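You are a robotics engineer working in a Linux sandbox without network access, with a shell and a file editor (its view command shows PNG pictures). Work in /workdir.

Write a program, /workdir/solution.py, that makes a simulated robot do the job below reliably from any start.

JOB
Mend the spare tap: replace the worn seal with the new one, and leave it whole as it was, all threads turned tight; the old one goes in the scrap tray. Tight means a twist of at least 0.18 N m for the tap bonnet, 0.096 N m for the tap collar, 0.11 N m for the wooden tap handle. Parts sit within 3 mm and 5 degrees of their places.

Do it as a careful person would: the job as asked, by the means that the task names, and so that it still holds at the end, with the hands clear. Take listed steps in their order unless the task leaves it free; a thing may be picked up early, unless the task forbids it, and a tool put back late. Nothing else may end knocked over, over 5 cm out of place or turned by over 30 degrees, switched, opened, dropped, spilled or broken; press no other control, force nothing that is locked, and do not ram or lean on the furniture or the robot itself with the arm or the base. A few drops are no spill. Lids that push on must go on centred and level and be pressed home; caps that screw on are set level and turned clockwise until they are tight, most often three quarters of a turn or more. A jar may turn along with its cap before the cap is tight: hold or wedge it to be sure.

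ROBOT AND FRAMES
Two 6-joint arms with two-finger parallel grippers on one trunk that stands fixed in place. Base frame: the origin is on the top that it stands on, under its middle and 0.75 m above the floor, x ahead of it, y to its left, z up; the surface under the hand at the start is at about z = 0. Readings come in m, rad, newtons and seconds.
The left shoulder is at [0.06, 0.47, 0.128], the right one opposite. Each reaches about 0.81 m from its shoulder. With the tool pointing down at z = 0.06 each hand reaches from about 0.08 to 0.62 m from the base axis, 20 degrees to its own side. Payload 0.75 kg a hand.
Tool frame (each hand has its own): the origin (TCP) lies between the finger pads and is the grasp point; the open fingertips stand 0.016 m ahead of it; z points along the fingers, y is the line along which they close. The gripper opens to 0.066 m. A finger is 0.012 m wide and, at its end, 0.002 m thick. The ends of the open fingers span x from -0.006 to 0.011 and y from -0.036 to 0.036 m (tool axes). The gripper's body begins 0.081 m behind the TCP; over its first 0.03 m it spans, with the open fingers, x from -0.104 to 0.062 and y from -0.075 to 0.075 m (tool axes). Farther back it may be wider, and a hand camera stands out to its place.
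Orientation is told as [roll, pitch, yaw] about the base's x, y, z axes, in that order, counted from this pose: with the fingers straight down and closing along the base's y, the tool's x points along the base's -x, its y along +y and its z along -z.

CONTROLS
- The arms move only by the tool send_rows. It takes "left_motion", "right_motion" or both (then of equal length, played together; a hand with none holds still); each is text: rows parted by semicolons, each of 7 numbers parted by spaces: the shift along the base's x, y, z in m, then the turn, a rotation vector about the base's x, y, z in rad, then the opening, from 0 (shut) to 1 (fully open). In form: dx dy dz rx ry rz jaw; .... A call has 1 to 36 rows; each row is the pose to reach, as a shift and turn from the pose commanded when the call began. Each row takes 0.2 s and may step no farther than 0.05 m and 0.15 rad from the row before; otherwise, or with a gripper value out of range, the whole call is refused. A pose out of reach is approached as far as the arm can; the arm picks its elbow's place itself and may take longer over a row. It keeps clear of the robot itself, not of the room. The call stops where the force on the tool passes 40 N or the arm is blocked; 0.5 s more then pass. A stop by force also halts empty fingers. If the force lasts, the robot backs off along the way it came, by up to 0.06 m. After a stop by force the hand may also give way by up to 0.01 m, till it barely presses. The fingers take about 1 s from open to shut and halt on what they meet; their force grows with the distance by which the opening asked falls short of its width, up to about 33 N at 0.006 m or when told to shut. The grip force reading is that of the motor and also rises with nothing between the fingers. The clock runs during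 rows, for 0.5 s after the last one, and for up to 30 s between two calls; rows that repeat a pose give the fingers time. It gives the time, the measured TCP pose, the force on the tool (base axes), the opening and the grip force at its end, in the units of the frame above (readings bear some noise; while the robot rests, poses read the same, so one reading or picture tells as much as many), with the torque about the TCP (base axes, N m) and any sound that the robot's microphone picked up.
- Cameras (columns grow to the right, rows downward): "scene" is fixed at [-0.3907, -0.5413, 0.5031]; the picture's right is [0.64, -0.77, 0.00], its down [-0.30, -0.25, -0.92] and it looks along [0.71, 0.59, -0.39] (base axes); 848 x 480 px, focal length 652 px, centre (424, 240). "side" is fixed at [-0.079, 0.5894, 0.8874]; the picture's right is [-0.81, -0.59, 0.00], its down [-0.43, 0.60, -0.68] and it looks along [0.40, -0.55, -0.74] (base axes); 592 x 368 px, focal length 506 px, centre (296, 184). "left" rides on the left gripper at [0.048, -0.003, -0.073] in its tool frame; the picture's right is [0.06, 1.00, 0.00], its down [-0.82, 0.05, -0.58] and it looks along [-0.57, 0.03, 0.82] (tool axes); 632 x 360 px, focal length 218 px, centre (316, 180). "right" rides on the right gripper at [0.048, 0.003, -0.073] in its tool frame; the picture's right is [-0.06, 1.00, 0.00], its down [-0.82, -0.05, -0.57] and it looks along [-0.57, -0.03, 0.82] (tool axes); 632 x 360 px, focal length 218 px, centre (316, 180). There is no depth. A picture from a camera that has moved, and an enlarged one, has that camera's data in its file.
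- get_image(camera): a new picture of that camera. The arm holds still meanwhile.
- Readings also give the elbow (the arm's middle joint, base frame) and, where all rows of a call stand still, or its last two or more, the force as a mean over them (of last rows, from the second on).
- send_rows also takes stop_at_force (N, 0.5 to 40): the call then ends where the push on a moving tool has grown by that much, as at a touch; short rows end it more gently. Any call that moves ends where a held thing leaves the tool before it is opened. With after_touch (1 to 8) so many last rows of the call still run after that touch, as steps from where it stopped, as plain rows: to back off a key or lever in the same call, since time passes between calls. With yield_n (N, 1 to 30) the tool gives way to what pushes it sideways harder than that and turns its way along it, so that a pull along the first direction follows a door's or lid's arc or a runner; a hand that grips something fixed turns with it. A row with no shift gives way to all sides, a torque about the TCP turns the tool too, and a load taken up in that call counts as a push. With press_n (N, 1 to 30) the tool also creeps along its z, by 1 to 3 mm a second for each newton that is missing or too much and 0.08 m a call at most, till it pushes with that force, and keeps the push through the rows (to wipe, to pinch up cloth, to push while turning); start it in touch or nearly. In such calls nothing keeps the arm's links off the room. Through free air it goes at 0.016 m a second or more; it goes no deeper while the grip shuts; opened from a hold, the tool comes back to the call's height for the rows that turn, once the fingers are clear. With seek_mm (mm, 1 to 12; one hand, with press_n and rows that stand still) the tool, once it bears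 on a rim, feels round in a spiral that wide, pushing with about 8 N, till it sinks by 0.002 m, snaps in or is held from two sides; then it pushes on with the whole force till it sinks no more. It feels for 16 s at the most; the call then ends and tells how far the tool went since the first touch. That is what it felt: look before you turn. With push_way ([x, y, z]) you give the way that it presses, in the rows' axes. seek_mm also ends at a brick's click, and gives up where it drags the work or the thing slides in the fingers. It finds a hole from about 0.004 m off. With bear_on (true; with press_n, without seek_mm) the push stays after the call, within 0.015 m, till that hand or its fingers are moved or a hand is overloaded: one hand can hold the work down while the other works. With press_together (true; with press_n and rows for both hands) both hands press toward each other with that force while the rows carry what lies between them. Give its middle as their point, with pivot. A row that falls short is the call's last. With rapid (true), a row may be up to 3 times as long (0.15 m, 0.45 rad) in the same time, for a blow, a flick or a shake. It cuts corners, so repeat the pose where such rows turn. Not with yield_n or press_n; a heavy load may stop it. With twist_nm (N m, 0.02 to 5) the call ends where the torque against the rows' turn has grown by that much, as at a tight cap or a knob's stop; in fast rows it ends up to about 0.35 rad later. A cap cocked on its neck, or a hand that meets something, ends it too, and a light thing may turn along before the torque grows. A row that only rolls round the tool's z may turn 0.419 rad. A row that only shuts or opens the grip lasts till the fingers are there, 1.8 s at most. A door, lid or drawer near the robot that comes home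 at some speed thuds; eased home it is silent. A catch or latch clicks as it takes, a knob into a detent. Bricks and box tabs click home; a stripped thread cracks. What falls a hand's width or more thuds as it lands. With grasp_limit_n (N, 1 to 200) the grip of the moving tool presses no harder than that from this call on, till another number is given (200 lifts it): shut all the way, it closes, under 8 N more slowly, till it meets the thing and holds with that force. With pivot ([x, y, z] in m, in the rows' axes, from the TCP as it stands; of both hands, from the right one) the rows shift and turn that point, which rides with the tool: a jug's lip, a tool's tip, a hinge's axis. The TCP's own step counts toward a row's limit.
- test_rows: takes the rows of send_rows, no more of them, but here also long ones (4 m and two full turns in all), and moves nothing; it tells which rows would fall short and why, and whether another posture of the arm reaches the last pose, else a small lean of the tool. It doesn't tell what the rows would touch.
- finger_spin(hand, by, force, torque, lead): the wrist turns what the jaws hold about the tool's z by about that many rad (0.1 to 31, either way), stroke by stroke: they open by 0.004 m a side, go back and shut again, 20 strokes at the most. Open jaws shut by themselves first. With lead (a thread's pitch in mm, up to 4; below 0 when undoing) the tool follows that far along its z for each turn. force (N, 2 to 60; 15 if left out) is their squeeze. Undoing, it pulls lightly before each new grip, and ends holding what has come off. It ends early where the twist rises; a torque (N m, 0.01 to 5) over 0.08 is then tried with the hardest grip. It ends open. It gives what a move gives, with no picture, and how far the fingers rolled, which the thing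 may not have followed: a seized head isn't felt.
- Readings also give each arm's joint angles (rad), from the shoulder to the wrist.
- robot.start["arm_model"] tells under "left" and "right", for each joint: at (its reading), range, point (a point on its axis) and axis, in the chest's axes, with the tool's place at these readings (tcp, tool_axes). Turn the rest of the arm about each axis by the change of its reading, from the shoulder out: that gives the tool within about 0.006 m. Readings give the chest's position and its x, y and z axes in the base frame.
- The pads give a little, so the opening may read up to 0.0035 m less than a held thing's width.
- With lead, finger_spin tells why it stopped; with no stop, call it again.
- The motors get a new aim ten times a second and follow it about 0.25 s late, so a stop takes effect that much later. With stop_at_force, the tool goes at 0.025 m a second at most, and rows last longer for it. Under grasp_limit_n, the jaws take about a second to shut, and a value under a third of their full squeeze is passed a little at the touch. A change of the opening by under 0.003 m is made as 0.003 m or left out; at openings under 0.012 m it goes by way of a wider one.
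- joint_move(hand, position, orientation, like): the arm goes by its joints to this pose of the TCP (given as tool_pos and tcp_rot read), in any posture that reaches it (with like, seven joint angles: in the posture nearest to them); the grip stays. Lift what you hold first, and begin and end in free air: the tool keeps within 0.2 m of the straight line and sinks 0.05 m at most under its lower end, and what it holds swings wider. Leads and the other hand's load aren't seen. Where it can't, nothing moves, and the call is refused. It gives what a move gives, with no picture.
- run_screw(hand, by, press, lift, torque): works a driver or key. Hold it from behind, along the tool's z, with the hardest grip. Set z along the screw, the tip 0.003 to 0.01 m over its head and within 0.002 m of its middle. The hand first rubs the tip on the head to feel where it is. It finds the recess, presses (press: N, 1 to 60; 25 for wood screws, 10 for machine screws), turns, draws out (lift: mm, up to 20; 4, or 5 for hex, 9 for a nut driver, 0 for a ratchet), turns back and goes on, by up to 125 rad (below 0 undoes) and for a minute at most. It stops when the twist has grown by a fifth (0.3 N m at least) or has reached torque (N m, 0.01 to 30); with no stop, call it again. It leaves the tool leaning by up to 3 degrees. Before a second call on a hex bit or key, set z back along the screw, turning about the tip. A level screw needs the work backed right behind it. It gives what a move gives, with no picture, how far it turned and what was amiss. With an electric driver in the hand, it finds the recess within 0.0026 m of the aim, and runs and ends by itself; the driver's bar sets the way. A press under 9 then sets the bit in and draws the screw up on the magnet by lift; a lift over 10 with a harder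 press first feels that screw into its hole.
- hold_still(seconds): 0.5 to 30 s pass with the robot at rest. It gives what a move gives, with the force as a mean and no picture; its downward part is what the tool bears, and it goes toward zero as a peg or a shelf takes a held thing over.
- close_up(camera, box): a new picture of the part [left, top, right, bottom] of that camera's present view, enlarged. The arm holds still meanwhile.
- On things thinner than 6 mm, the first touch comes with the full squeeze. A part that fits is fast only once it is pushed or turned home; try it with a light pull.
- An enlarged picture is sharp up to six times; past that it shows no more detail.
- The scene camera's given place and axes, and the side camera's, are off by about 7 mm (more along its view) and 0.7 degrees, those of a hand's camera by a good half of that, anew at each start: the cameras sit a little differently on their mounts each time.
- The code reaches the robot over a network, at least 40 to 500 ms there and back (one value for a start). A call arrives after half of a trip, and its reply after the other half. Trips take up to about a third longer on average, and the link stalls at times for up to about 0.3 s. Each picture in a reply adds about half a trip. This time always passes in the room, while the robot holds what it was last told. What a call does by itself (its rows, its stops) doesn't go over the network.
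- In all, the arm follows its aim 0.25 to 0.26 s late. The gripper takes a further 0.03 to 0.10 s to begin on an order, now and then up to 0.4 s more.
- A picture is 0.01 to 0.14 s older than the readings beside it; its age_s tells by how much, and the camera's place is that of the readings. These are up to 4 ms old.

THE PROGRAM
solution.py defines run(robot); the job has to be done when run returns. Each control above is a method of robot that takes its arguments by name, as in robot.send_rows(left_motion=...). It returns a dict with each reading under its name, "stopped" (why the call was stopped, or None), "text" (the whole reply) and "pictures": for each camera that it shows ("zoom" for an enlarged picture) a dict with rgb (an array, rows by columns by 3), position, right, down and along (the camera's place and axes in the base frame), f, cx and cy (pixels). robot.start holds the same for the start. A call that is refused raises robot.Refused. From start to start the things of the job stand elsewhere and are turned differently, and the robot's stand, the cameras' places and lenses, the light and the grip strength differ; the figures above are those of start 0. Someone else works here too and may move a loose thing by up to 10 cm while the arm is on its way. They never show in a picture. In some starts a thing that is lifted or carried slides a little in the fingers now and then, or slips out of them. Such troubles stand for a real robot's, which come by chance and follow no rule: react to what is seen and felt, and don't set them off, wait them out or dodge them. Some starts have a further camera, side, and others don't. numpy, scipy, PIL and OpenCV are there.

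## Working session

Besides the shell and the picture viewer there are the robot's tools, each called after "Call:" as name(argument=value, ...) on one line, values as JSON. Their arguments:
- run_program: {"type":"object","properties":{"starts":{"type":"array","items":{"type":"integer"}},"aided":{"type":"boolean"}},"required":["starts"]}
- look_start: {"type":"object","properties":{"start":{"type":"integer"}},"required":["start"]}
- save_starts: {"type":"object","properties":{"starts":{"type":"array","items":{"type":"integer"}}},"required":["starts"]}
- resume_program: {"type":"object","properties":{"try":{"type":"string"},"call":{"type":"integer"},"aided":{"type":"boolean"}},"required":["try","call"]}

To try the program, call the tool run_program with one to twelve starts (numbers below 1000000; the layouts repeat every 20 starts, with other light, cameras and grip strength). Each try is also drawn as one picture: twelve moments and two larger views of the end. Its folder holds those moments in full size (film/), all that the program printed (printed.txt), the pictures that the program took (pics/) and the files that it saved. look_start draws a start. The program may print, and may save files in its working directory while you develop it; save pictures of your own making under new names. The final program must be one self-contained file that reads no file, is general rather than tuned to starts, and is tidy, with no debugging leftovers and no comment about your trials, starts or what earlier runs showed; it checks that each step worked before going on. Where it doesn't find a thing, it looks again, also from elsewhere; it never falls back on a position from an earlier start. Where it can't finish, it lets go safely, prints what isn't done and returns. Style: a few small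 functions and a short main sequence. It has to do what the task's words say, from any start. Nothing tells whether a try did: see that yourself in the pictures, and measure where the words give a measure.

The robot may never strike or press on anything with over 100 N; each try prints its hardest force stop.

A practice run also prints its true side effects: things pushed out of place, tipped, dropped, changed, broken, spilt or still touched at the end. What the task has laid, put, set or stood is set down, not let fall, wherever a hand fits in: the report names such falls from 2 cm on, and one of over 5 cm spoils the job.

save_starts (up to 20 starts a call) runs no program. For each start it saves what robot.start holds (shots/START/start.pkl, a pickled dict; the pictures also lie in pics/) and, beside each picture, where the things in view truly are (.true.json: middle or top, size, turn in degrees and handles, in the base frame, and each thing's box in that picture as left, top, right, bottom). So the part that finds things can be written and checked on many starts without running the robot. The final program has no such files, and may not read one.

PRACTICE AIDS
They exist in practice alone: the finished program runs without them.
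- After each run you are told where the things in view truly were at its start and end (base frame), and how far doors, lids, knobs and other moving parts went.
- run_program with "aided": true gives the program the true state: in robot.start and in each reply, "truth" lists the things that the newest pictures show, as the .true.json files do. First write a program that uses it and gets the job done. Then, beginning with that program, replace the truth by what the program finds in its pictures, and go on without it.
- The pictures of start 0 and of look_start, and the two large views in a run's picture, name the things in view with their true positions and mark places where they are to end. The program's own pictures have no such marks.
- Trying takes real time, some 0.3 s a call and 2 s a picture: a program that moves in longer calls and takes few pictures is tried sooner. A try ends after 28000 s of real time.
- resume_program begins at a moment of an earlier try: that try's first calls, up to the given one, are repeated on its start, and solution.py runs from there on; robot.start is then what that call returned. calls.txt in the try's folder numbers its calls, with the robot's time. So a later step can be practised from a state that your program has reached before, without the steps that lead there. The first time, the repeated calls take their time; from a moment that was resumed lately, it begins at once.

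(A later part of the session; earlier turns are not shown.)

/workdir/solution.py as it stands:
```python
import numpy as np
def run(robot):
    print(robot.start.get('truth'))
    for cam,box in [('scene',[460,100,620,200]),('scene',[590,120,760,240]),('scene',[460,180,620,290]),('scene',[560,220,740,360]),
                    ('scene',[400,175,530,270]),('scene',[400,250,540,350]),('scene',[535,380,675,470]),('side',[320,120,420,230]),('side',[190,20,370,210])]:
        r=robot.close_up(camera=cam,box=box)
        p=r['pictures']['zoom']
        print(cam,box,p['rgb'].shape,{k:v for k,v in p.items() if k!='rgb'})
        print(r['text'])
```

```bash
cd /workdir; ls -R runs; cat runs/002_start0/calls.txt; head -c 2500 runs/002_start0/printed.txt; cat > mont.py <<'E'
import sys,cv2,numpy as np
def mont(files,out,cols=2,w=848,h=None):
    ims=[]
    for f in files:
        im=cv2.imread(f) if isinstance(f,str) else f
        hh=h or int(w*480/848)
        im=cv2.resize(im,(w,hh),interpolation=cv2.INTER_AREA if im.shape[1]>w else cv2.INTER_CUBIC)
        if isinstance(f,str):
            t='/'.join(f.split('/')[-3:]); cv2.putText(im,t,(4,14),0,0.45,(0,0,0),3);cv2.putText(im,t,(4,14),0,0.45,(0,255,255),1)
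        ims.append(im)
    while len(ims)%cols: ims.append(np.zeros_like(ims[0]))
    cv2.imwrite(out,np.vstack([np.hstack(ims[i:i+cols]) for i in range(0,len(ims),cols)]))
if __name__=='__main__':
    mont(sys.argv[4:],sys.argv[1],int(sys.argv[2]),int(sys.argv[3]))
E
F=(runs/002_start0/pics/*zoom*.png); python3 mont.py /tmp/a.png 2 848 ${F[@]:0:4};python3 mont.py /tmp/b.png 2 848 ${F[@]:4:4}
```

```text
runs:
002_start0

runs/002_start0:
calls.txt
film
film.png
pics
printed.txt
solution.py

runs/002_start0/film:
00_0s.png
01_0s.png
02_0s.png
03_0s.png
04_0s.png
05_0s.png
06_1s.png
07_1s.png
08_1s.png
09_1s.png
10_1s.png
11_1s.png

runs/002_start0/pics:
000_left.json
000_left.png
000_right.json
000_right.png
000_scene.json
000_scene.png
000_side.json
000_side.png
001_zoom.json
001_zoom.png
002_zoom.json
002_zoom.png
003_zoom.json
003_zoom.png
004_zoom.json
004_zoom.png
005_zoom.json
005_zoom.png
006_zoom.json
006_zoom.png
007_zoom.json
007_zoom.png
008_zoom.json
008_zoom.png
009_zoom.json
009_zoom.png
1 0.1 s close_up
2 0.2 s close_up
3 0.2 s close_up
4 0.3 s close_up
5 0.4 s close_up
6 0.5 s close_up
7 0.6 s close_up
8 0.7 s close_up
9 0.7 s close_up
[{'name': 'spare tap stand', 'centre': [0.217, -0.089, 0.076], 'size': [0.16, 0.15, 0.152], 'yaw': -87.0, 'tilt': 0, 'foot_top_z': [0.0, 0.152]}, {'name': 'new seal', 'centre': [0.195, -0.315, 0.027], 'size': [0.023, 0.022, 0.006], 'yaw': -108.0, 'tilt': 0, 'foot_top_z': [0.024, 0.03]}, {'name': 'tap bonnet', 'centre': [0.217, -0.089, 0.117], 'size': [0.034, 0.032, 0.022], 'yaw': -87.0, 'tilt': 0, 'foot_top_z': [0.106, 0.128]}, {'name': 'tap collar', 'centre': [0.217, -0.089, 0.14], 'size': [0.024, 0.023, 0.012], 'yaw': -87.0, 'tilt': 0, 'foot_top_z': [0.134, 0.146]}, {'name': 'wooden tap handle', 'centre': [0.217, -0.089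, 0.193], 'size': [0.03, 0.03, 0.093], 'yaw': -87.0, 'tilt': 0, 'foot_top_z': [0.146, 0.239]}, {'name': 'tap scrap', 'top': [0.232, 0.118, 0.004], 'size': [0.124, 0.094], 'yaw': -73.0}, {'name': 'spare tap leaflet', 'centre': [0.49, -0.146, 0.133], 'size': [0.42, 0.193, 0.265], 'yaw': -100.0, 'tilt': 0, 'foot_top_z': [0.0, 0.265]}, {'name': 'seal board', 'centre': [0.195, -0.315, 0.017], 'size': [0.1, 0.08, 0.033], 'yaw': -108.0, 'tilt': 0, 'foot_top_z': [0.0, 0.033]}]
scene [460, 100, 620, 200] (480, 848, 3) {'position': array([-0.3907, -0.5413,  0.5031]), 'right': array([ 0.6388, -0.7694,  0.    ]), 'down': array([-0.2979, -0.2473, -0.922 ]), 'along': array([ 0.7094,  0.5889, -0.3872]), 'f': 3127.3, 'cx': -132.8, 'cy': 672.0, 'age_s': 0.034}
4.80 times; it has an f, cx and cy of its own
scene [590, 120, 760, 240] (480, 848, 3) {'position': array([-0.3907, -0.5413,  0.5031]), 'right': array([ 0.6388, -0.7694,  0.    ]), 'down': array([-0.2979, -0.2473, -0.922 ]), 'along': array([ 0.7094,  0.5889, -0.3872]), 'f': 2606.1, 'cx': -580.0, 'cy': 480.0, 'age_s': 0.023}
4.00 times; it has an f, cx and cy of its own
scene [460, 180, 620, 290] (480, 848, 3) {'position': array([-0.3907, -0.5413,  0.5031]), 'right': array([ 0.6388, -0.7694,  0.    ]), 'down': array([-0.2979, -0.2473, -0.922 ]), 'along': array([ 0.7094,  0.5889, -0.3872]), 'f': 2843.0, 'cx': -82.2, 'cy': 261.8, 'age_s': 0.036}
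4.36 times; it has an f, cx and cy of its own
scene [560, 220, 740, 360] (480, 848, 3) {'position': array([-0.3907, -0.5413,  0.5031]), 'right': array([ 0.6388, -0.7694,  0.    ]), 'down': array([-0.2979, -0.2473, -0.922 ]), 'along': array([ 0.7094,  0.5889, -0.3872]), 'f': 2233.8, 'cx': -350.9, 'cy': 68.6, 'age_s': 0.016}
3.43 times; it has an f, cx and cy of its own
scene [400, 175, 530, 270] (480, 848, 3) {'position': array([-0.3907, -0.5413,  0.5031]), 'righ
```

View /tmp/a.png

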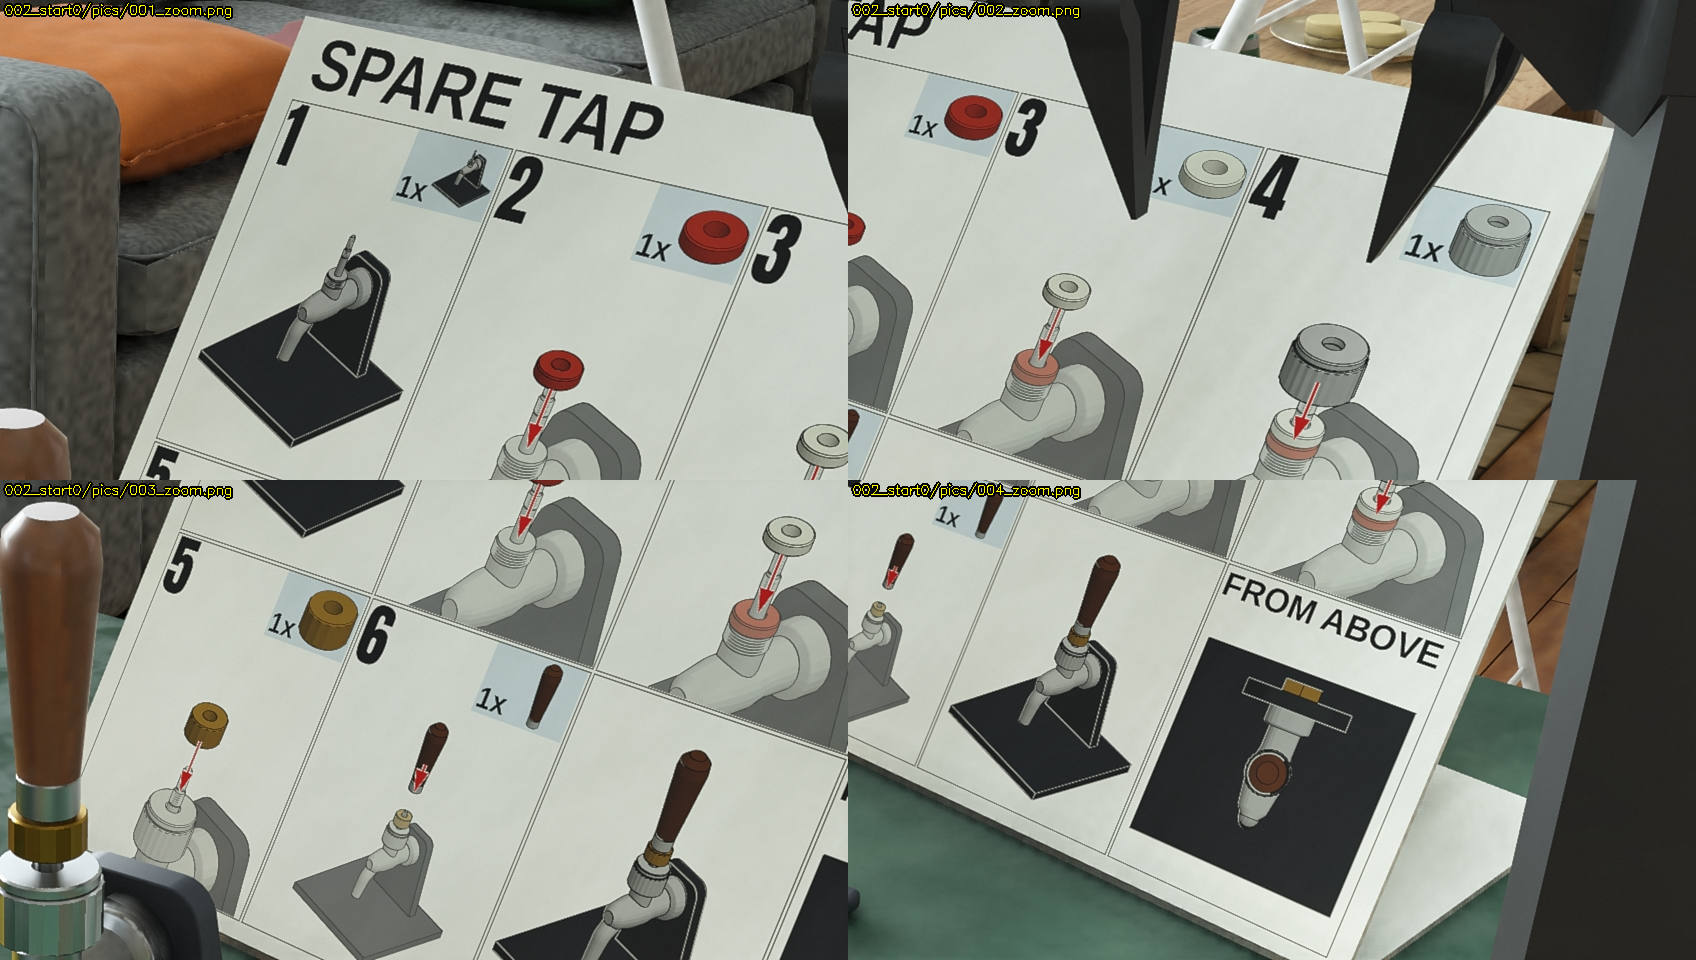

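View /tmp/b.png

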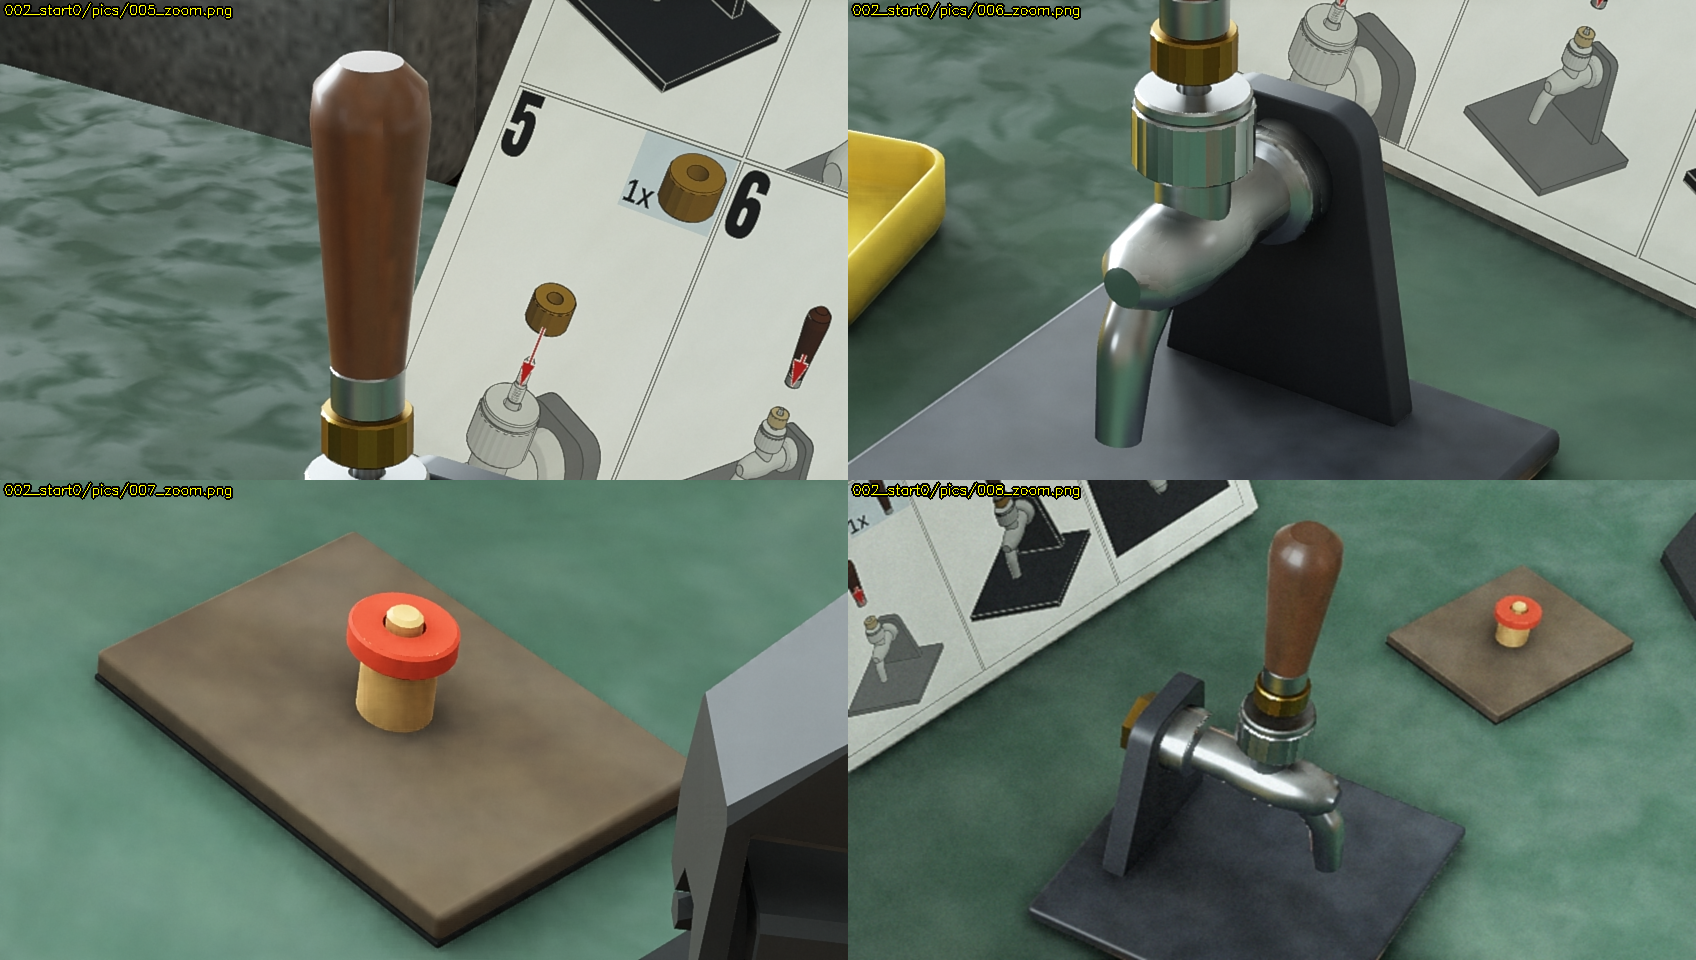

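```bash
cd /workdir; python3 mont.py /tmp/a.png 4 480 $(for i in $(seq 0 19); do echo shots/$i/pics/000_scene.png; done);python3 mont.py /tmp/b.png 4 480 $(for i in $(seq 0 19); do echo shots/$i/pics/000_right.png; done); for i in 1 2 3 4 5; do cat shots/$i/pics/000_right.json; echo; cat shots/$i/pics/000_scene.json; echo;cat shots/$i/pics/000_side.json; echo; done
```

```text
{"position": [0.2711, -0.1495, 0.3479], "right": [0.0552, 0.9984, -0.0124], "down": [0.8225, -0.0385, 0.5676], "along": [0.5662, -0.0415, -0.8233], "f": 217.8, "cx": 316.0, "cy": 180.0, "age_s": 0.029}
{"position": [-0.2103, 0.5656, 0.4348], "right": [-0.8032, -0.5957, 0.0], "down": [-0.2021, 0.2726, -0.9407], "along": [0.5603, -0.7556, -0.3394], "f": 569.1, "cx": 424.0, "cy": 240.0, "age_s": 0.027}
{"position": [0.8745, 0.3438, 1.1075], "right": [-0.5038, 0.8638, 0.0], "down": [0.6848, 0.3994, -0.6096], "along": [-0.5266, -0.3071, -0.7927], "f": 505.5, "cx": 296.0, "cy": 184.0, "age_s": 0.022}
{"position": [0.2628, -0.1656, 0.3489], "right": [0.0559, 0.9984, -0.01], "down": [0.8225, -0.0404, 0.5674], "along": [0.5661, -0.0399, -0.8234], "f": 217.8, "cx": 316.0, "cy": 180.0, "age_s": 0.083}
{"position": [-0.4351, 0.8064, 0.5339], "right": [-0.7763, -0.6303, 0.0], "down": [-0.1852, 0.2281, -0.9559], "along": [0.6025, -0.7421, -0.2938], "f": 659.4, "cx": 424.0, "cy": 240.0, "age_s": 0.082}
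{"position": [-0.1866, -0.4468, 0.765], "right": [0.6553, -0.7554, 0.0], "down": [-0.5496, -0.4768, -0.686], "along": [0.5182, 0.4495, -0.7276], "f": 505.5, "cx": 296.0, "cy": 184.0, "age_s": 0.082}
{"position": [0.2336, -0.2117, 0.3927], "right": [0.0561, 0.9984, -0.0082], "down": [0.8213, -0.0416, 0.5691], "along": [0.5677, -0.0387, -0.8223], "f": 217.8, "cx": 316.0, "cy": 180.0, "age_s": 0.046}
{"position": [-0.2326, 0.5367, 0.528], "right": [-0.7768, -0.6297, 0.0], "down": [-0.2909, 0.3588, -0.8869], "along": [0.5585, -0.689, -0.4619], "f": 553.7, "cx": 424.0, "cy": 240.0, "age_s": 0.053}
{"position": [-0.3294, -0.9629, 1.3873], "right": [0.8776, -0.4793, 0.0], "down": [-0.3711, -0.6795, -0.6329], "along": [0.3033, 0.5554, -0.7743], "f": 505.5, "cx": 296.0, "cy": 184.0, "age_s": 0.025}
{"position": [0.2424, -0.1992, 0.3492], "right": [0.055, 0.9984, -0.0118], "down": [0.8214, -0.0385, 0.5691], "along": [0.5677, -0.041, -0.8222], "f": 217.8, "cx": 316.0, "cy": 180.0, "age_s": 0.133}
{"position": [-0.3078, 0.5558, 0.4758], "right": [-0.8155, -0.5788, 0.0], "down": [-0.2295, 0.3233, -0.918], "along": [0.5313, -0.7486, -0.3965], "f": 552.6, "cx": 424.0, "cy": 240.0, "age_s": 0.126}
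{"position": [-0.3681, 0.4816, 1.0914], "right": [-0.7159, -0.6982, 0.0], "down": [-0.5561, 0.5702, -0.6047], "along": [0.4222, -0.4329, -0.7965], "f": 505.5, "cx": 296.0, "cy": 184.0, "age_s": 0.12}
{"position": [0.2306, -0.0751, 0.3479], "right": [0.0564, 0.9983, -0.0134], "down": [0.8215, -0.0388, 0.5688], "along": [0.5674, -0.043, -0.8224], "f": 217.8, "cx": 316.0, "cy": 180.0, "age_s": 0.039}
{"position": [-0.3023, -0.5629, 0.3966], "right": [0.8029, -0.596, 0.0], "down": [-0.166, -0.2236, -0.9605], "along": [0.5725, 0.7712, -0.2785], "f": 594.0, "cx": 424.0, "cy": 240.0, "age_s": 0.082}
{"position": [-0.7306, -0.8099, 1.1248], "right": [0.7128, -0.7014, 0.0], "down": [-0.4311, -0.4381, -0.7888], "along": [0.5532, 0.5623, -0.6147], "f": 505.5, "cx": 296.0, "cy": 184.0, "age_s": 0.065}
```

View /tmp/a.png

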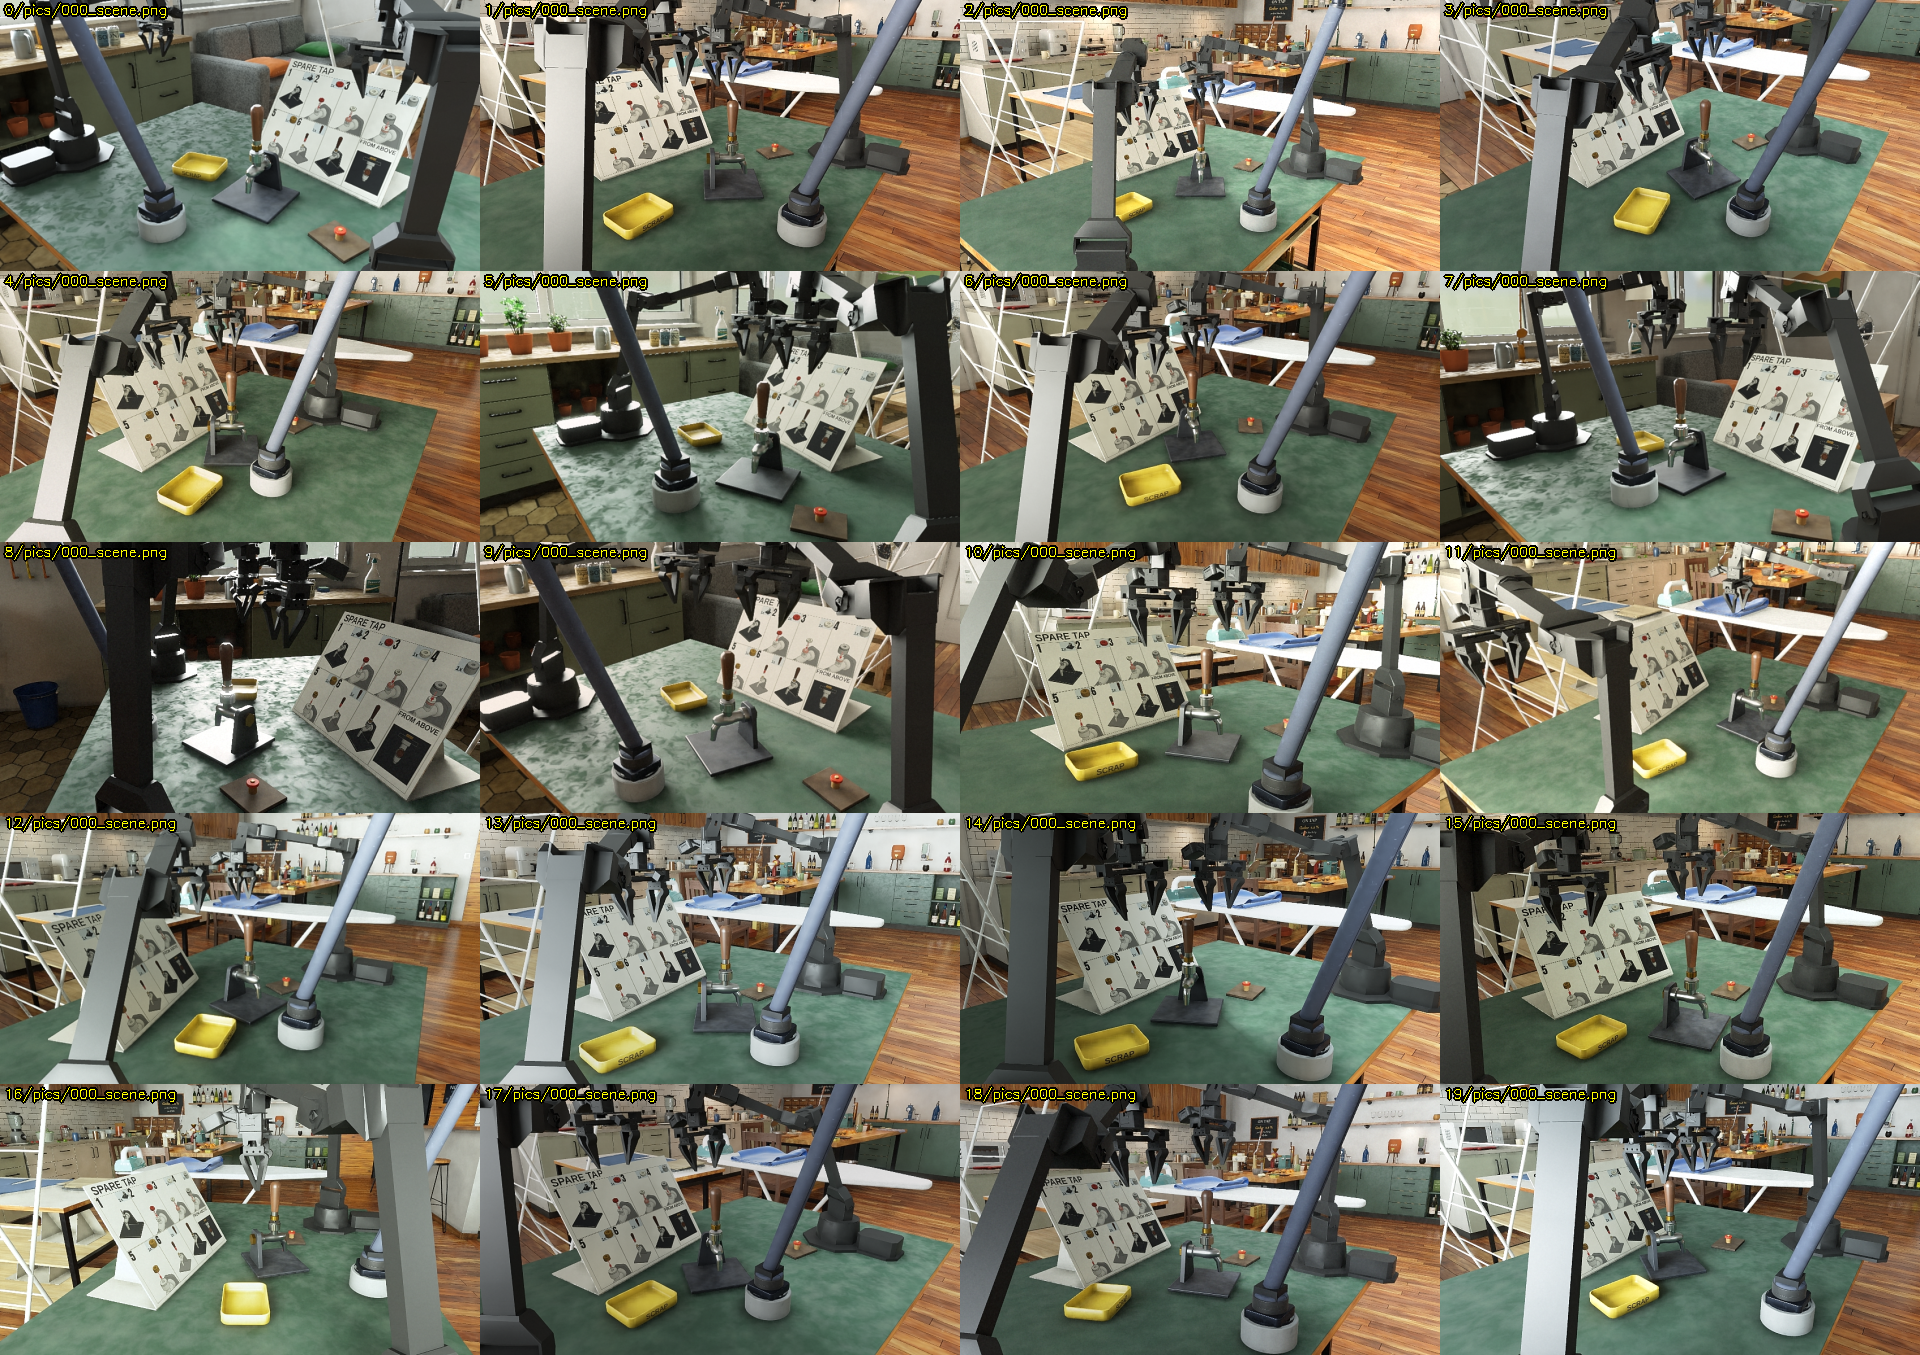

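View /tmp/b.png

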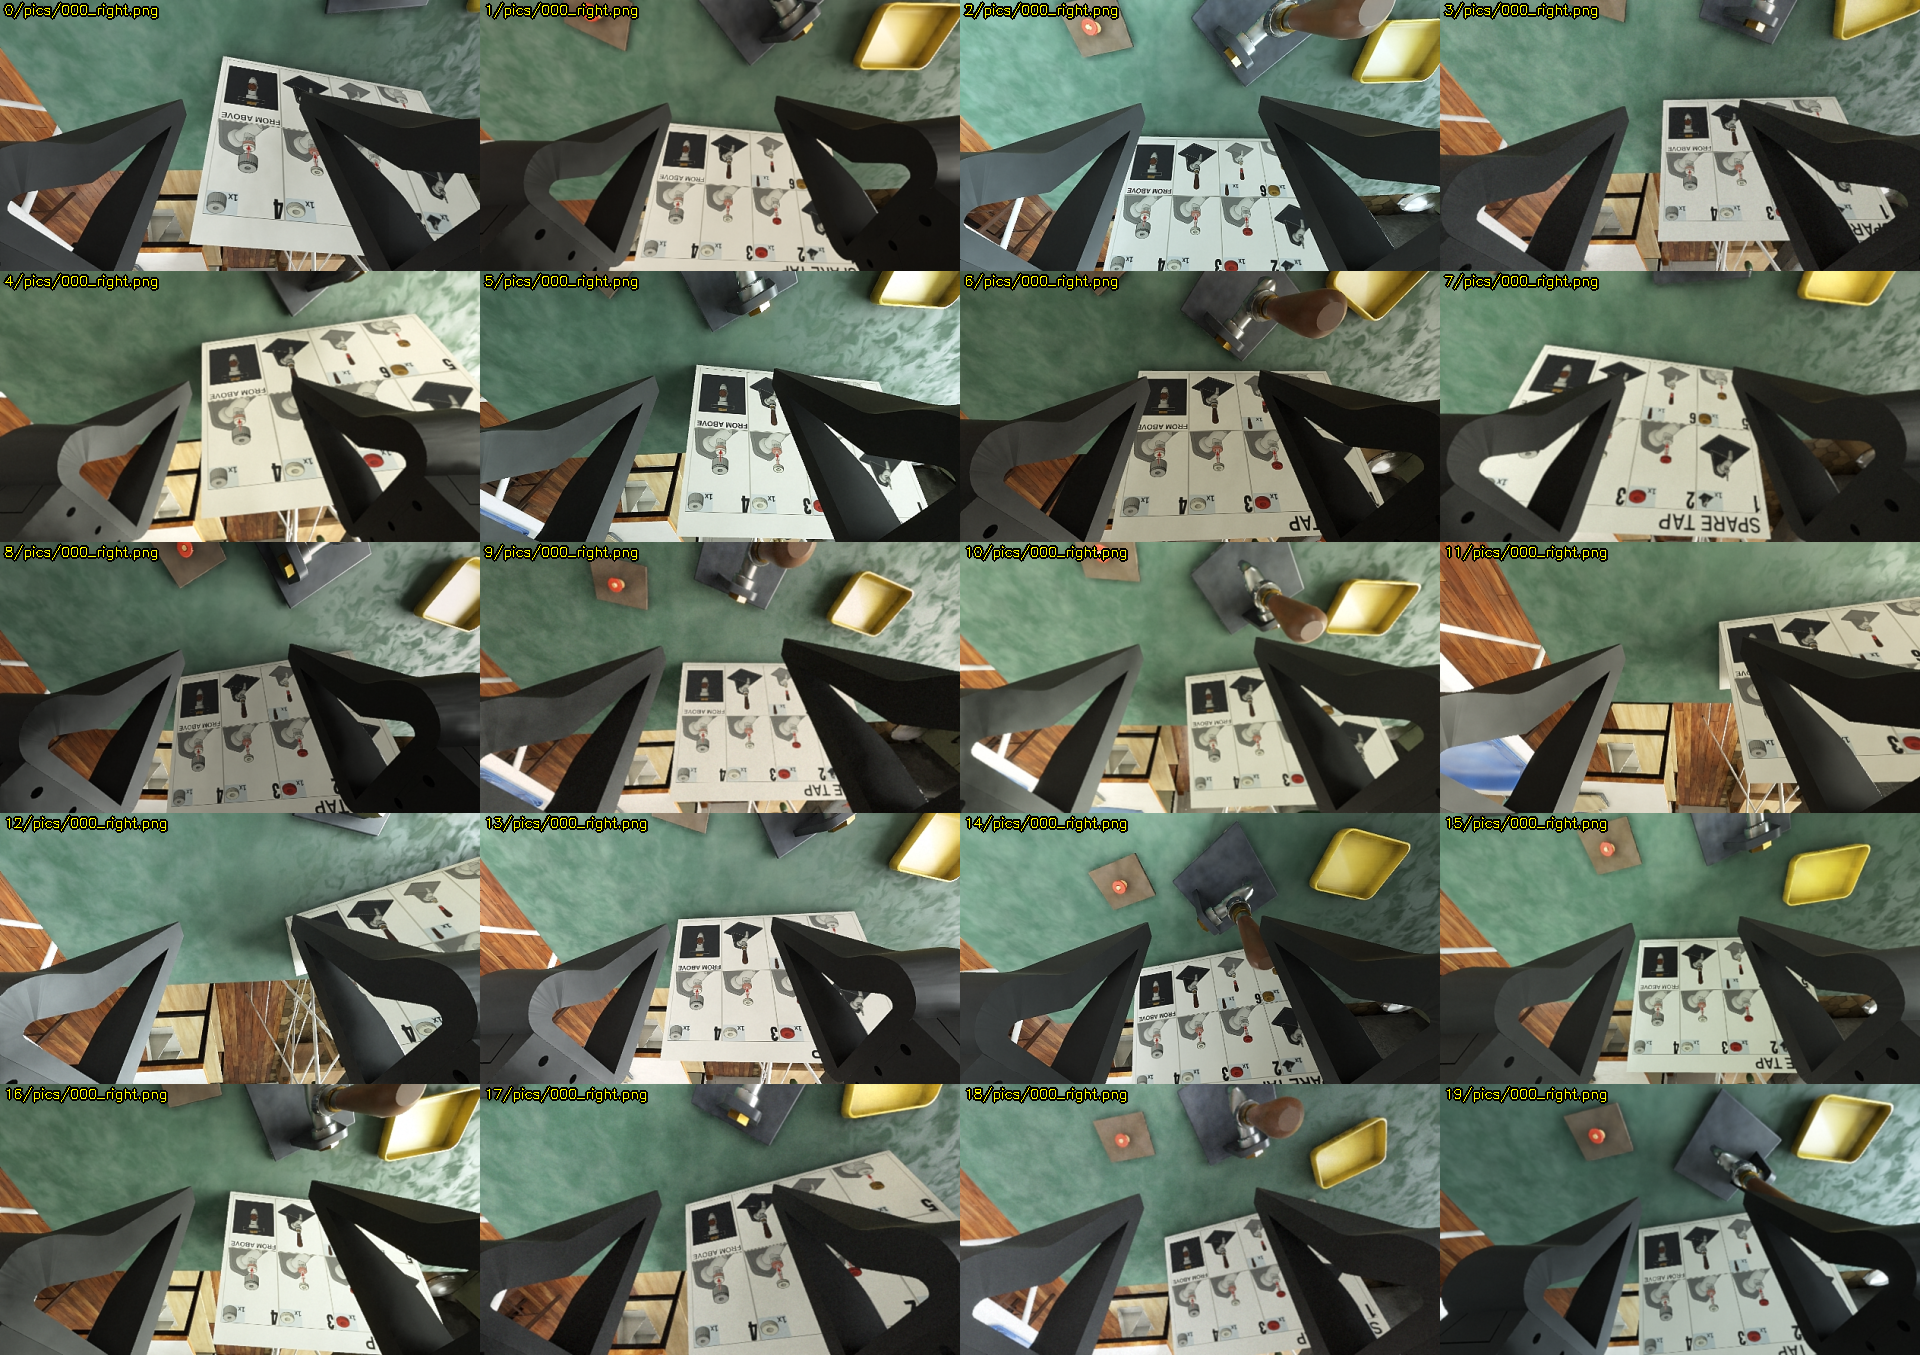

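```bash
cd /workdir; mkdir -p dev; cat > dev/lib0.py <<'E'
import numpy as np, cv2, pickle, time
from scipy.spatial.transform import Rotation as Rot
np.set_printoptions(precision=4, suppress=True, linewidth=160)
DOWN = np.diag([-1., 1., -1.])
def rot(v): return Rot.from_rotvec(v).as_matrix()
def vec(R): return Rot.from_matrix(R).as_rotvec()
def rz(a): return rot([0,0,a])
class Arm0:
    def __init__(s, robot, side='right'):
        s.robot, s.side, s.r, s.jaw = robot, side, robot.start, 1.0
    def read(s):
        return np.array(s.r[s.side+'_tool_pos']), Rot.from_euler('xyz', s.r[s.side+'_tcp_rot']).as_matrix() @ DOWN
    def rows(s, rows, **kw):
        t = '; '.join(' '.join('%.5f' % x for x in r) for r in rows)
        s.r = s.robot.send_rows(**{s.side+'_motion': t}, **kw)
        return s.r
    def shift(s, d, w=(0,0,0), step=0.03, **kw):
        d, w = np.array(d, float), np.array(w, float)
        n = int(max(np.linalg.norm(d)/step, np.linalg.norm(w)/0.13)) + 1
        return s.rows([[*(d*i/n), *(w*i/n), s.jaw] for i in range(1, n+1)], **kw)
    def go(s, p, R, **kw):
        p0, R0 = s.read()
        return s.shift(p-p0, vec(R @ R0.T), **kw)
E
cat dev/lib0.py > solution.py; cat >> solution.py <<'E'
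def run(robot):
    a = Arm0(robot); rng = np.random.default_rng(1)
    T = {t['name']: t for t in robot.start['truth']}
    tap = np.array(T['spare tap stand']['centre'])
    data = []
    a.shift([0,0,0.03])
    print(a.r['text'], list(a.r), list(a.r['pictures']))
    for i in range(36):
        if i < 20:
            p = np.array([tap[0]+rng.uniform(-.05,.06), rng.uniform(-.3,tap[1]-0.02), rng.uniform(.29,.32)])
        elif i == 20: p = np.array([tap[0], -.26, .3])
        else:
            p = np.array([tap[0]+rng.uniform(0,.07), rng.uniform(-.33,tap[1]-.15), rng.uniform(.09,.22)])
        R = rot([*rng.uniform(-.25,.25,2),0]) @ rz(rng.uniform(-1.0,1.6)) @ DOWN
        t0=time.time()
        a.go(p,R)
        p1,R1=a.read()
        r = robot.get_image(camera='right')
        print(i, p, (p1-p)*1000, np.degrees(vec(R1@R.T)), a.r['stopped'], a.r['right_force'], a.r['clock'], round(time.time()-t0,1))
        if i==0: print(r['text'], list(r))
        data.append(({k:v for k,v in a.r.items() if k!='pictures'}, r['pictures']['right']))
    pickle.dump((robot.start,data), open('data.pkl','wb'))
    p=np.array([tap[0]+.03,-.27,.15]); R=rz(.5)@DOWN
    for k in range(10):
        a.go(p,R); p1,R1=a.read()
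        print(k,(p1-p)*1000, np.degrees(vec(R1@R.T)), a.r['right_force'], a.r['right_joint angles'])
E
```

```text
(no output)
```

Call:
run_program(starts=[0,9], aided=true)

```text
start 0: the program ran to its end; ended at 86 s after 83 calls; force stops 0; side effects: none; picture: runs/003_start0/film.png
truly, at the start (base frame, m): spare tap stand middle [0.217, -0.089, 0.076], turned -87.0 degrees; new seal middle [0.195, -0.315, 0.027], turned -108.0 degrees; tap bonnet middle [0.217, -0.089, 0.117], turned -87.0 degrees; tap collar middle [0.217, -0.089, 0.14], turned -87.0 degrees; wooden tap handle middle [0.217, -0.089, 0.193], turned -87.0 degrees; tap scrap top [0.232, 0.118, 0.004], turned -73.0 degrees; spare tap leaflet middle [0.49, -0.146, 0.133], turned -100.0 degrees; seal board middle [0.195, -0.315, 0.017], turned -108.0 degrees
truly, at the end (base frame, m): spare tap stand middle [0.217, -0.089, 0.076], turned -87.0 degrees; new seal middle [0.195, -0.315, 0.027], turned -108.0 degrees; tap bonnet middle [0.217, -0.089, 0.117], turned -87.0 degrees; tap collar middle [0.217, -0.089, 0.14], turned -87.0 degrees; wooden tap handle middle [0.217, -0.089, 0.193], turned -87.0 degrees; tap scrap top [0.232, 0.118, 0.004], turned -73.0 degrees; seal board middle [0.195, -0.315, 0.017], turned -108.0 degrees; spare tap leaflet middle [0.49, -0.146, 0.133], turned -100.0 degrees; scrap tray middle [0.232, 0.118, 0.013], turned -73.0 degrees
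0.3   ] [-1.1399 -0.153   0.4043] None [-2.0, -2.1, -2.4] 51.1 3.5
24 [ 0.2512 -0.3106  0.1073] [1.3086 2.5324 6.7495] [ 0.5967 -0.2256 -0.4271] None [0.1, 0.0, 1.4] 52.8 1.8
25 [ 0.2708 -0.2822  0.1094] [ 0.286  -1.7323 -5.3762] [-0.9425  0.8902  0.1685] None [3.6, 2.4, -0.5] 54.0 1.5
26 [ 0.2763 -0.3187  0.1854] [-1.4899  0.5741 -0.7668] [ 0.6074 -0.2683  0.5468] None [-2.2, -1.8, -1.4] 55.4 1.5
27 [ 0.2759 -0.2945  0.2167] [-0.486  -0.3968 -0.8101] [-0.2083  0.3006 -0.4607] None [-2.0, -1.8, -1.5] 57.4 2.2
28 [ 0.2386 -0.294   0.2123] [ 1.5722 -0.5956  1.2786] [ 0.6863  0.4719 -0.452 ] None [-3.2, -1.0, -1.9] 59.2 1.9
29 [ 0.2422 -0.2716  0.1395] [1.5149 2.4223 4.2724] [-0.6596  0.462   0.5166] None [-0.2, 0.3, 2.7] 62.9 3.2
30 [ 0.2516 -0.2416  0.1271] [-0.85   -0.9155 -3.6105] [-0.5915  0.2326  0.0223] None [2.1, 2.2, 1.0] 64.5 1.7
31 [ 0.2804 -0.3285  0.1295] [ 0.2498  0.3687 -0.0562] [-0.0694  1.5079  0.1135] None [3.0, 2.0, 0.0] 67.7 2.9
32 [ 0.2594 -0.2567  0.1719] [-0.7978 -3.4492 -1.5413] [-1.6025 -0.023   0.228 ] None [-2.4, -2.0, -1.5] 71.8 4.1
33 [ 0.2483 -0.2962  0.152 ] [1.3231 3.4612 1.5804] [-0.4006  1.6566 -0.508 ] None [2.6, 3.1, 0.2] 74.6 2.9
34 [ 0.2441 -0.258   0.1687] [-3.2438 -3.3407 -4.4678] [-0.6911 -0.0619  0.0085] None [-0.8, -1.0, -1.3] 76.0 1.8
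35 [ 0.2371 -0.2588  0.1227] [0.6669 0.9688 4.6352] [ 1.2466 -0.6464  0.1915] None [-2.2, -3.0, -2.5] 77.6 1.9
0 [ 1.   4.3 -1.7] [-0.768   0.6907 -0.1117] [2.7, 2.1, 1.0] [0.827, -0.216, 0.0, 2.077, 0.0, 1.3, 0.328]
1 [ 1.3 -1.2  0.5] [ 0.3704 -0.32   -0.0566] [2.3, 2.8, 1.1] [0.812, -0.248, 0.0, 2.1, 0.0, 1.283, 0.312]
2 [ 0.  -0.6  0.5] [ 0.2381 -0.1962  0.1149] [1.1, 0.7, -0.3] [0.819, -0.25, 0.0, 2.101, 0.0, 1.285, 0.314]
3 [-0.3 -0.7  0.5] [ 0.183  -0.0958  0.0575] [-0.6, -0.6, -0.8] [0.819, -0.25, 0.0, 2.101, 0.0, 1.286, 0.316]
4 [-0.4 -0.6  0.5] [ 0.183  -0.0958  0.0575] [-1.0, -0.3, 0.5] [0.819, -0.248, 0.0, 2.101, 0.0, 1.286, 0.318]
5 [-1.6 -1.4 -0.9] [-0.3433  0.2694  0.0579] [-1.9, -1.5, -1.4] [0.819, -0.243, 0.0, 2.1, 0.0, 1.293, 0.318]
6 [-0.6 -0.6 -1.4] [-0.3983  0.3699  0.0581] [-1.6, -1.9, -0.4] [0.819, -0.237, 0.0, 2.096, 0.0, 1.293, 0.318]
7 [ 0.1  0.  -0.5] [-0.3384  0.1417 -0.0567] [-1.2, -2.4, -1.7] [0.82, -0.237, 0.0, 2.093, -0.002, 1.293, 0.319]
8 [ 1.3  0.7 -0.5] [-0.0549  0.1006 -0.0573] [-0.2, 0.4, -0.4] [0.817, -0.237, 0.0, 2.093, 0.002, 1.288, 0.318]
9 [ 0.7  1.2 -0.6] [ 0.      0.     -0.1719] [1.5, 1.5, -0.6] [0.82, -0.237, 0.0, 2.093, 0.0, 1.286, 0.321]

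start 9: the program ran to its end; ended at 95 s after 83 calls; force stops 0; side effects: none; picture: runs/003_start9/film.png
truly, at the start (base frame, m): spare tap stand middle [0.209, -0.052, 0.076], turned -114.0 degrees; new seal middle [0.245, -0.299, 0.027], turned -106.0 degrees; tap bonnet middle [0.209, -0.052, 0.117], turned -114.0 degrees; tap collar middle [0.209, -0.052, 0.14], turned -114.0 degrees; wooden tap handle middle [0.209, -0.052, 0.193], turned -114.0 degrees; tap scrap top [0.311, 0.203, 0.004], turned -110.0 degrees; scrap tray middle [0.311, 0.203, 0.013], turned -110.0 degrees; seal board middle [0.245, -0.299, 0.017], turned -106.0 degrees; spare tap leaflet middle [0.542, -0.006, 0.133], turned -94.0 degrees
truly, at the end (base frame, m): spare tap stand middle [0.209, -0.052, 0.076], turned -114.0 degrees; new seal middle [0.245, -0.299, 0.027], turned -106.0 degrees; tap bonnet middle [0.209, -0.052, 0.117], turned -114.0 degrees; tap collar middle [0.209, -0.052, 0.14], turned -114.0 degrees; wooden tap handle middle [0.209, -0.052, 0.193], turned -114.0 degrees; tap scrap top [0.311, 0.203, 0.004], turned -110.0 degrees; seal board middle [0.245, -0.299, 0.017], turned -106.0 degrees; scrap tray middle [0.311, 0.203, 0.013], turned -110.0 degrees; spare tap leaflet middle [0.542, -0.006, 0.133], turned -94.0 degrees
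   ] [-1.0156  0.1298  0.3559] None [-2.3, -2.3, -2.2] 56.1 3.7
24 [ 0.2432 -0.3028  0.1073] [1.0086 2.4576 6.4495] [ 0.6639  0.0535 -0.3141] None [0.5, 0.2, 2.0] 57.9 2.0
25 [ 0.2628 -0.2627  0.1094] [-0.114  -2.3806 -6.3762] [-0.7282  0.547  -0.0087] None [3.5, 1.8, 0.0] 59.4 1.8
26 [ 0.2683 -0.3141  0.1854] [-1.9899  0.7691 -1.7668] [0.2501 0.0622 0.3816] None [-0.3, -1.2, -1.8] 61.1 1.9
27 [ 0.2679 -0.2801  0.2167] [0.714  0.4705 2.1899] [ 0.4668  0.1242 -0.271 ] None [-2.7, -1.1, -2.3] 63.6 2.1
28 [ 0.2306 -0.2794  0.2123] [1.0722 0.0688 1.3786] [ 0.3901  0.3355 -0.4944] None [-1.9, -1.8, -1.7] 65.7 2.2
29 [ 0.2342 -0.2479  0.1395] [0.7149 0.0863 2.6724] [-0.4467  0.2624  0.5311] None [0.3, 1.3, 1.3] 69.5 3.9
30 [ 0.2436 -0.2056  0.1271] [-0.35    0.5354  0.2895] [-0.5624 -0.2263 -0.3867] None [0.7, 1.2, 1.8] 71.4 2.0
31 [ 0.2724 -0.3278  0.1295] [ 0.1498  0.5461 -3.4562] [-0.4759  1.248   0.1759] None [1.5, 1.4, -0.6] 75.0 3.7
32 [ 0.2514 -0.2268  0.1719] [-0.4978 -3.0726 -1.0413] [-1.1552  0.236   0.5178] None [-2.2, -2.1, -1.1] 79.2 3.9
33 [ 0.2403 -0.2824  0.152 ] [0.6231 2.5026 1.1804] [-0.2702  1.2726 -0.7949] None [0.6, 2.2, 0.7] 82.4 3.2
34 [ 0.2361 -0.2287  0.1687] [-2.3438 -3.832  -0.4678] [-0.3439 -0.1815  0.1211] None [-1.5, -1.8, -0.8] 84.1 1.8
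35 [ 0.2291 -0.2298  0.1227] [1.1669 1.6067 0.2352] [ 0.6931 -0.3179  0.1879] None [-1.8, -2.3, -0.9] 85.7 2.1
0 [ 0.4  3.5 -0.6] [-0.5803  0.4669 -0.1702] [2.0, 2.4, 0.4] [0.848, -0.241, 0.0, 2.098, 0.0, 1.299, 0.351]
1 [0.  0.3 0.1] [ 0.11   -0.2011  0.0573] [2.1, 2.3, 1.0] [0.843, -0.262, 0.0, 2.114, -0.002, 1.286, 0.342]
2 [ 1.3 -1.1  0.2] [ 0.2333 -0.0683  0.0576] [2.0, 2.0, 0.4] [0.833, -0.264, 0.0, 2.115, 0.003, 1.286, 0.33]
3 [ 0.2 -0.6  0.1] [ 0.2058 -0.0183 -0.0571] [1.2, -0.1, 1.0] [0.836, -0.264, 0.0, 2.115, 0.003, 1.288, 0.335]
4 [ 0.1 -0.7  0.1] [ 0.2058 -0.0183 -0.0571] [0.5, 1.4, -1.2] [0.836, -0.264, 0.0, 2.115, 0.003, 1.288, 0.335]
5 [-1.8  0.1  0.2] [-0.0962 -0.1828 -0.1721] [-0.2, -0.4, -1.0] [0.848, -0.265, 0.0, 2.117, -0.003, 1.29, 0.351]
6 [-1.7 -0.1 -0.2] [-0.3062 -0.038   0.4587] [-1.6, -1.8, -0.6] [0.848, -0.262, 0.0, 2.115, -0.005, 1.292, 0.34]
7 [ 0.2 -1.7 -0.5] [-0.2104  0.1463 -0.0571] [-1.1, -1.0, -1.1] [0.836, -0.26, 0.0, 2.115, 0.0, 1.292, 0.335]
8 [ 0.5 -1.4 -0.3] [-0.2104  0.1463 -0.0571] [-1.7, -1.9, -1.6] [0.836, -0.26, 0.0, 2.114, 0.0, 1.292, 0.337]
9 [ 1.   0.4 -0.1] [ 0.151   0.0822 -0.1719] [-1.0, -1.0, -1.2] [0.836, -0.258, 0.0, 2.112, 0.003, 1.286, 0.337]
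```

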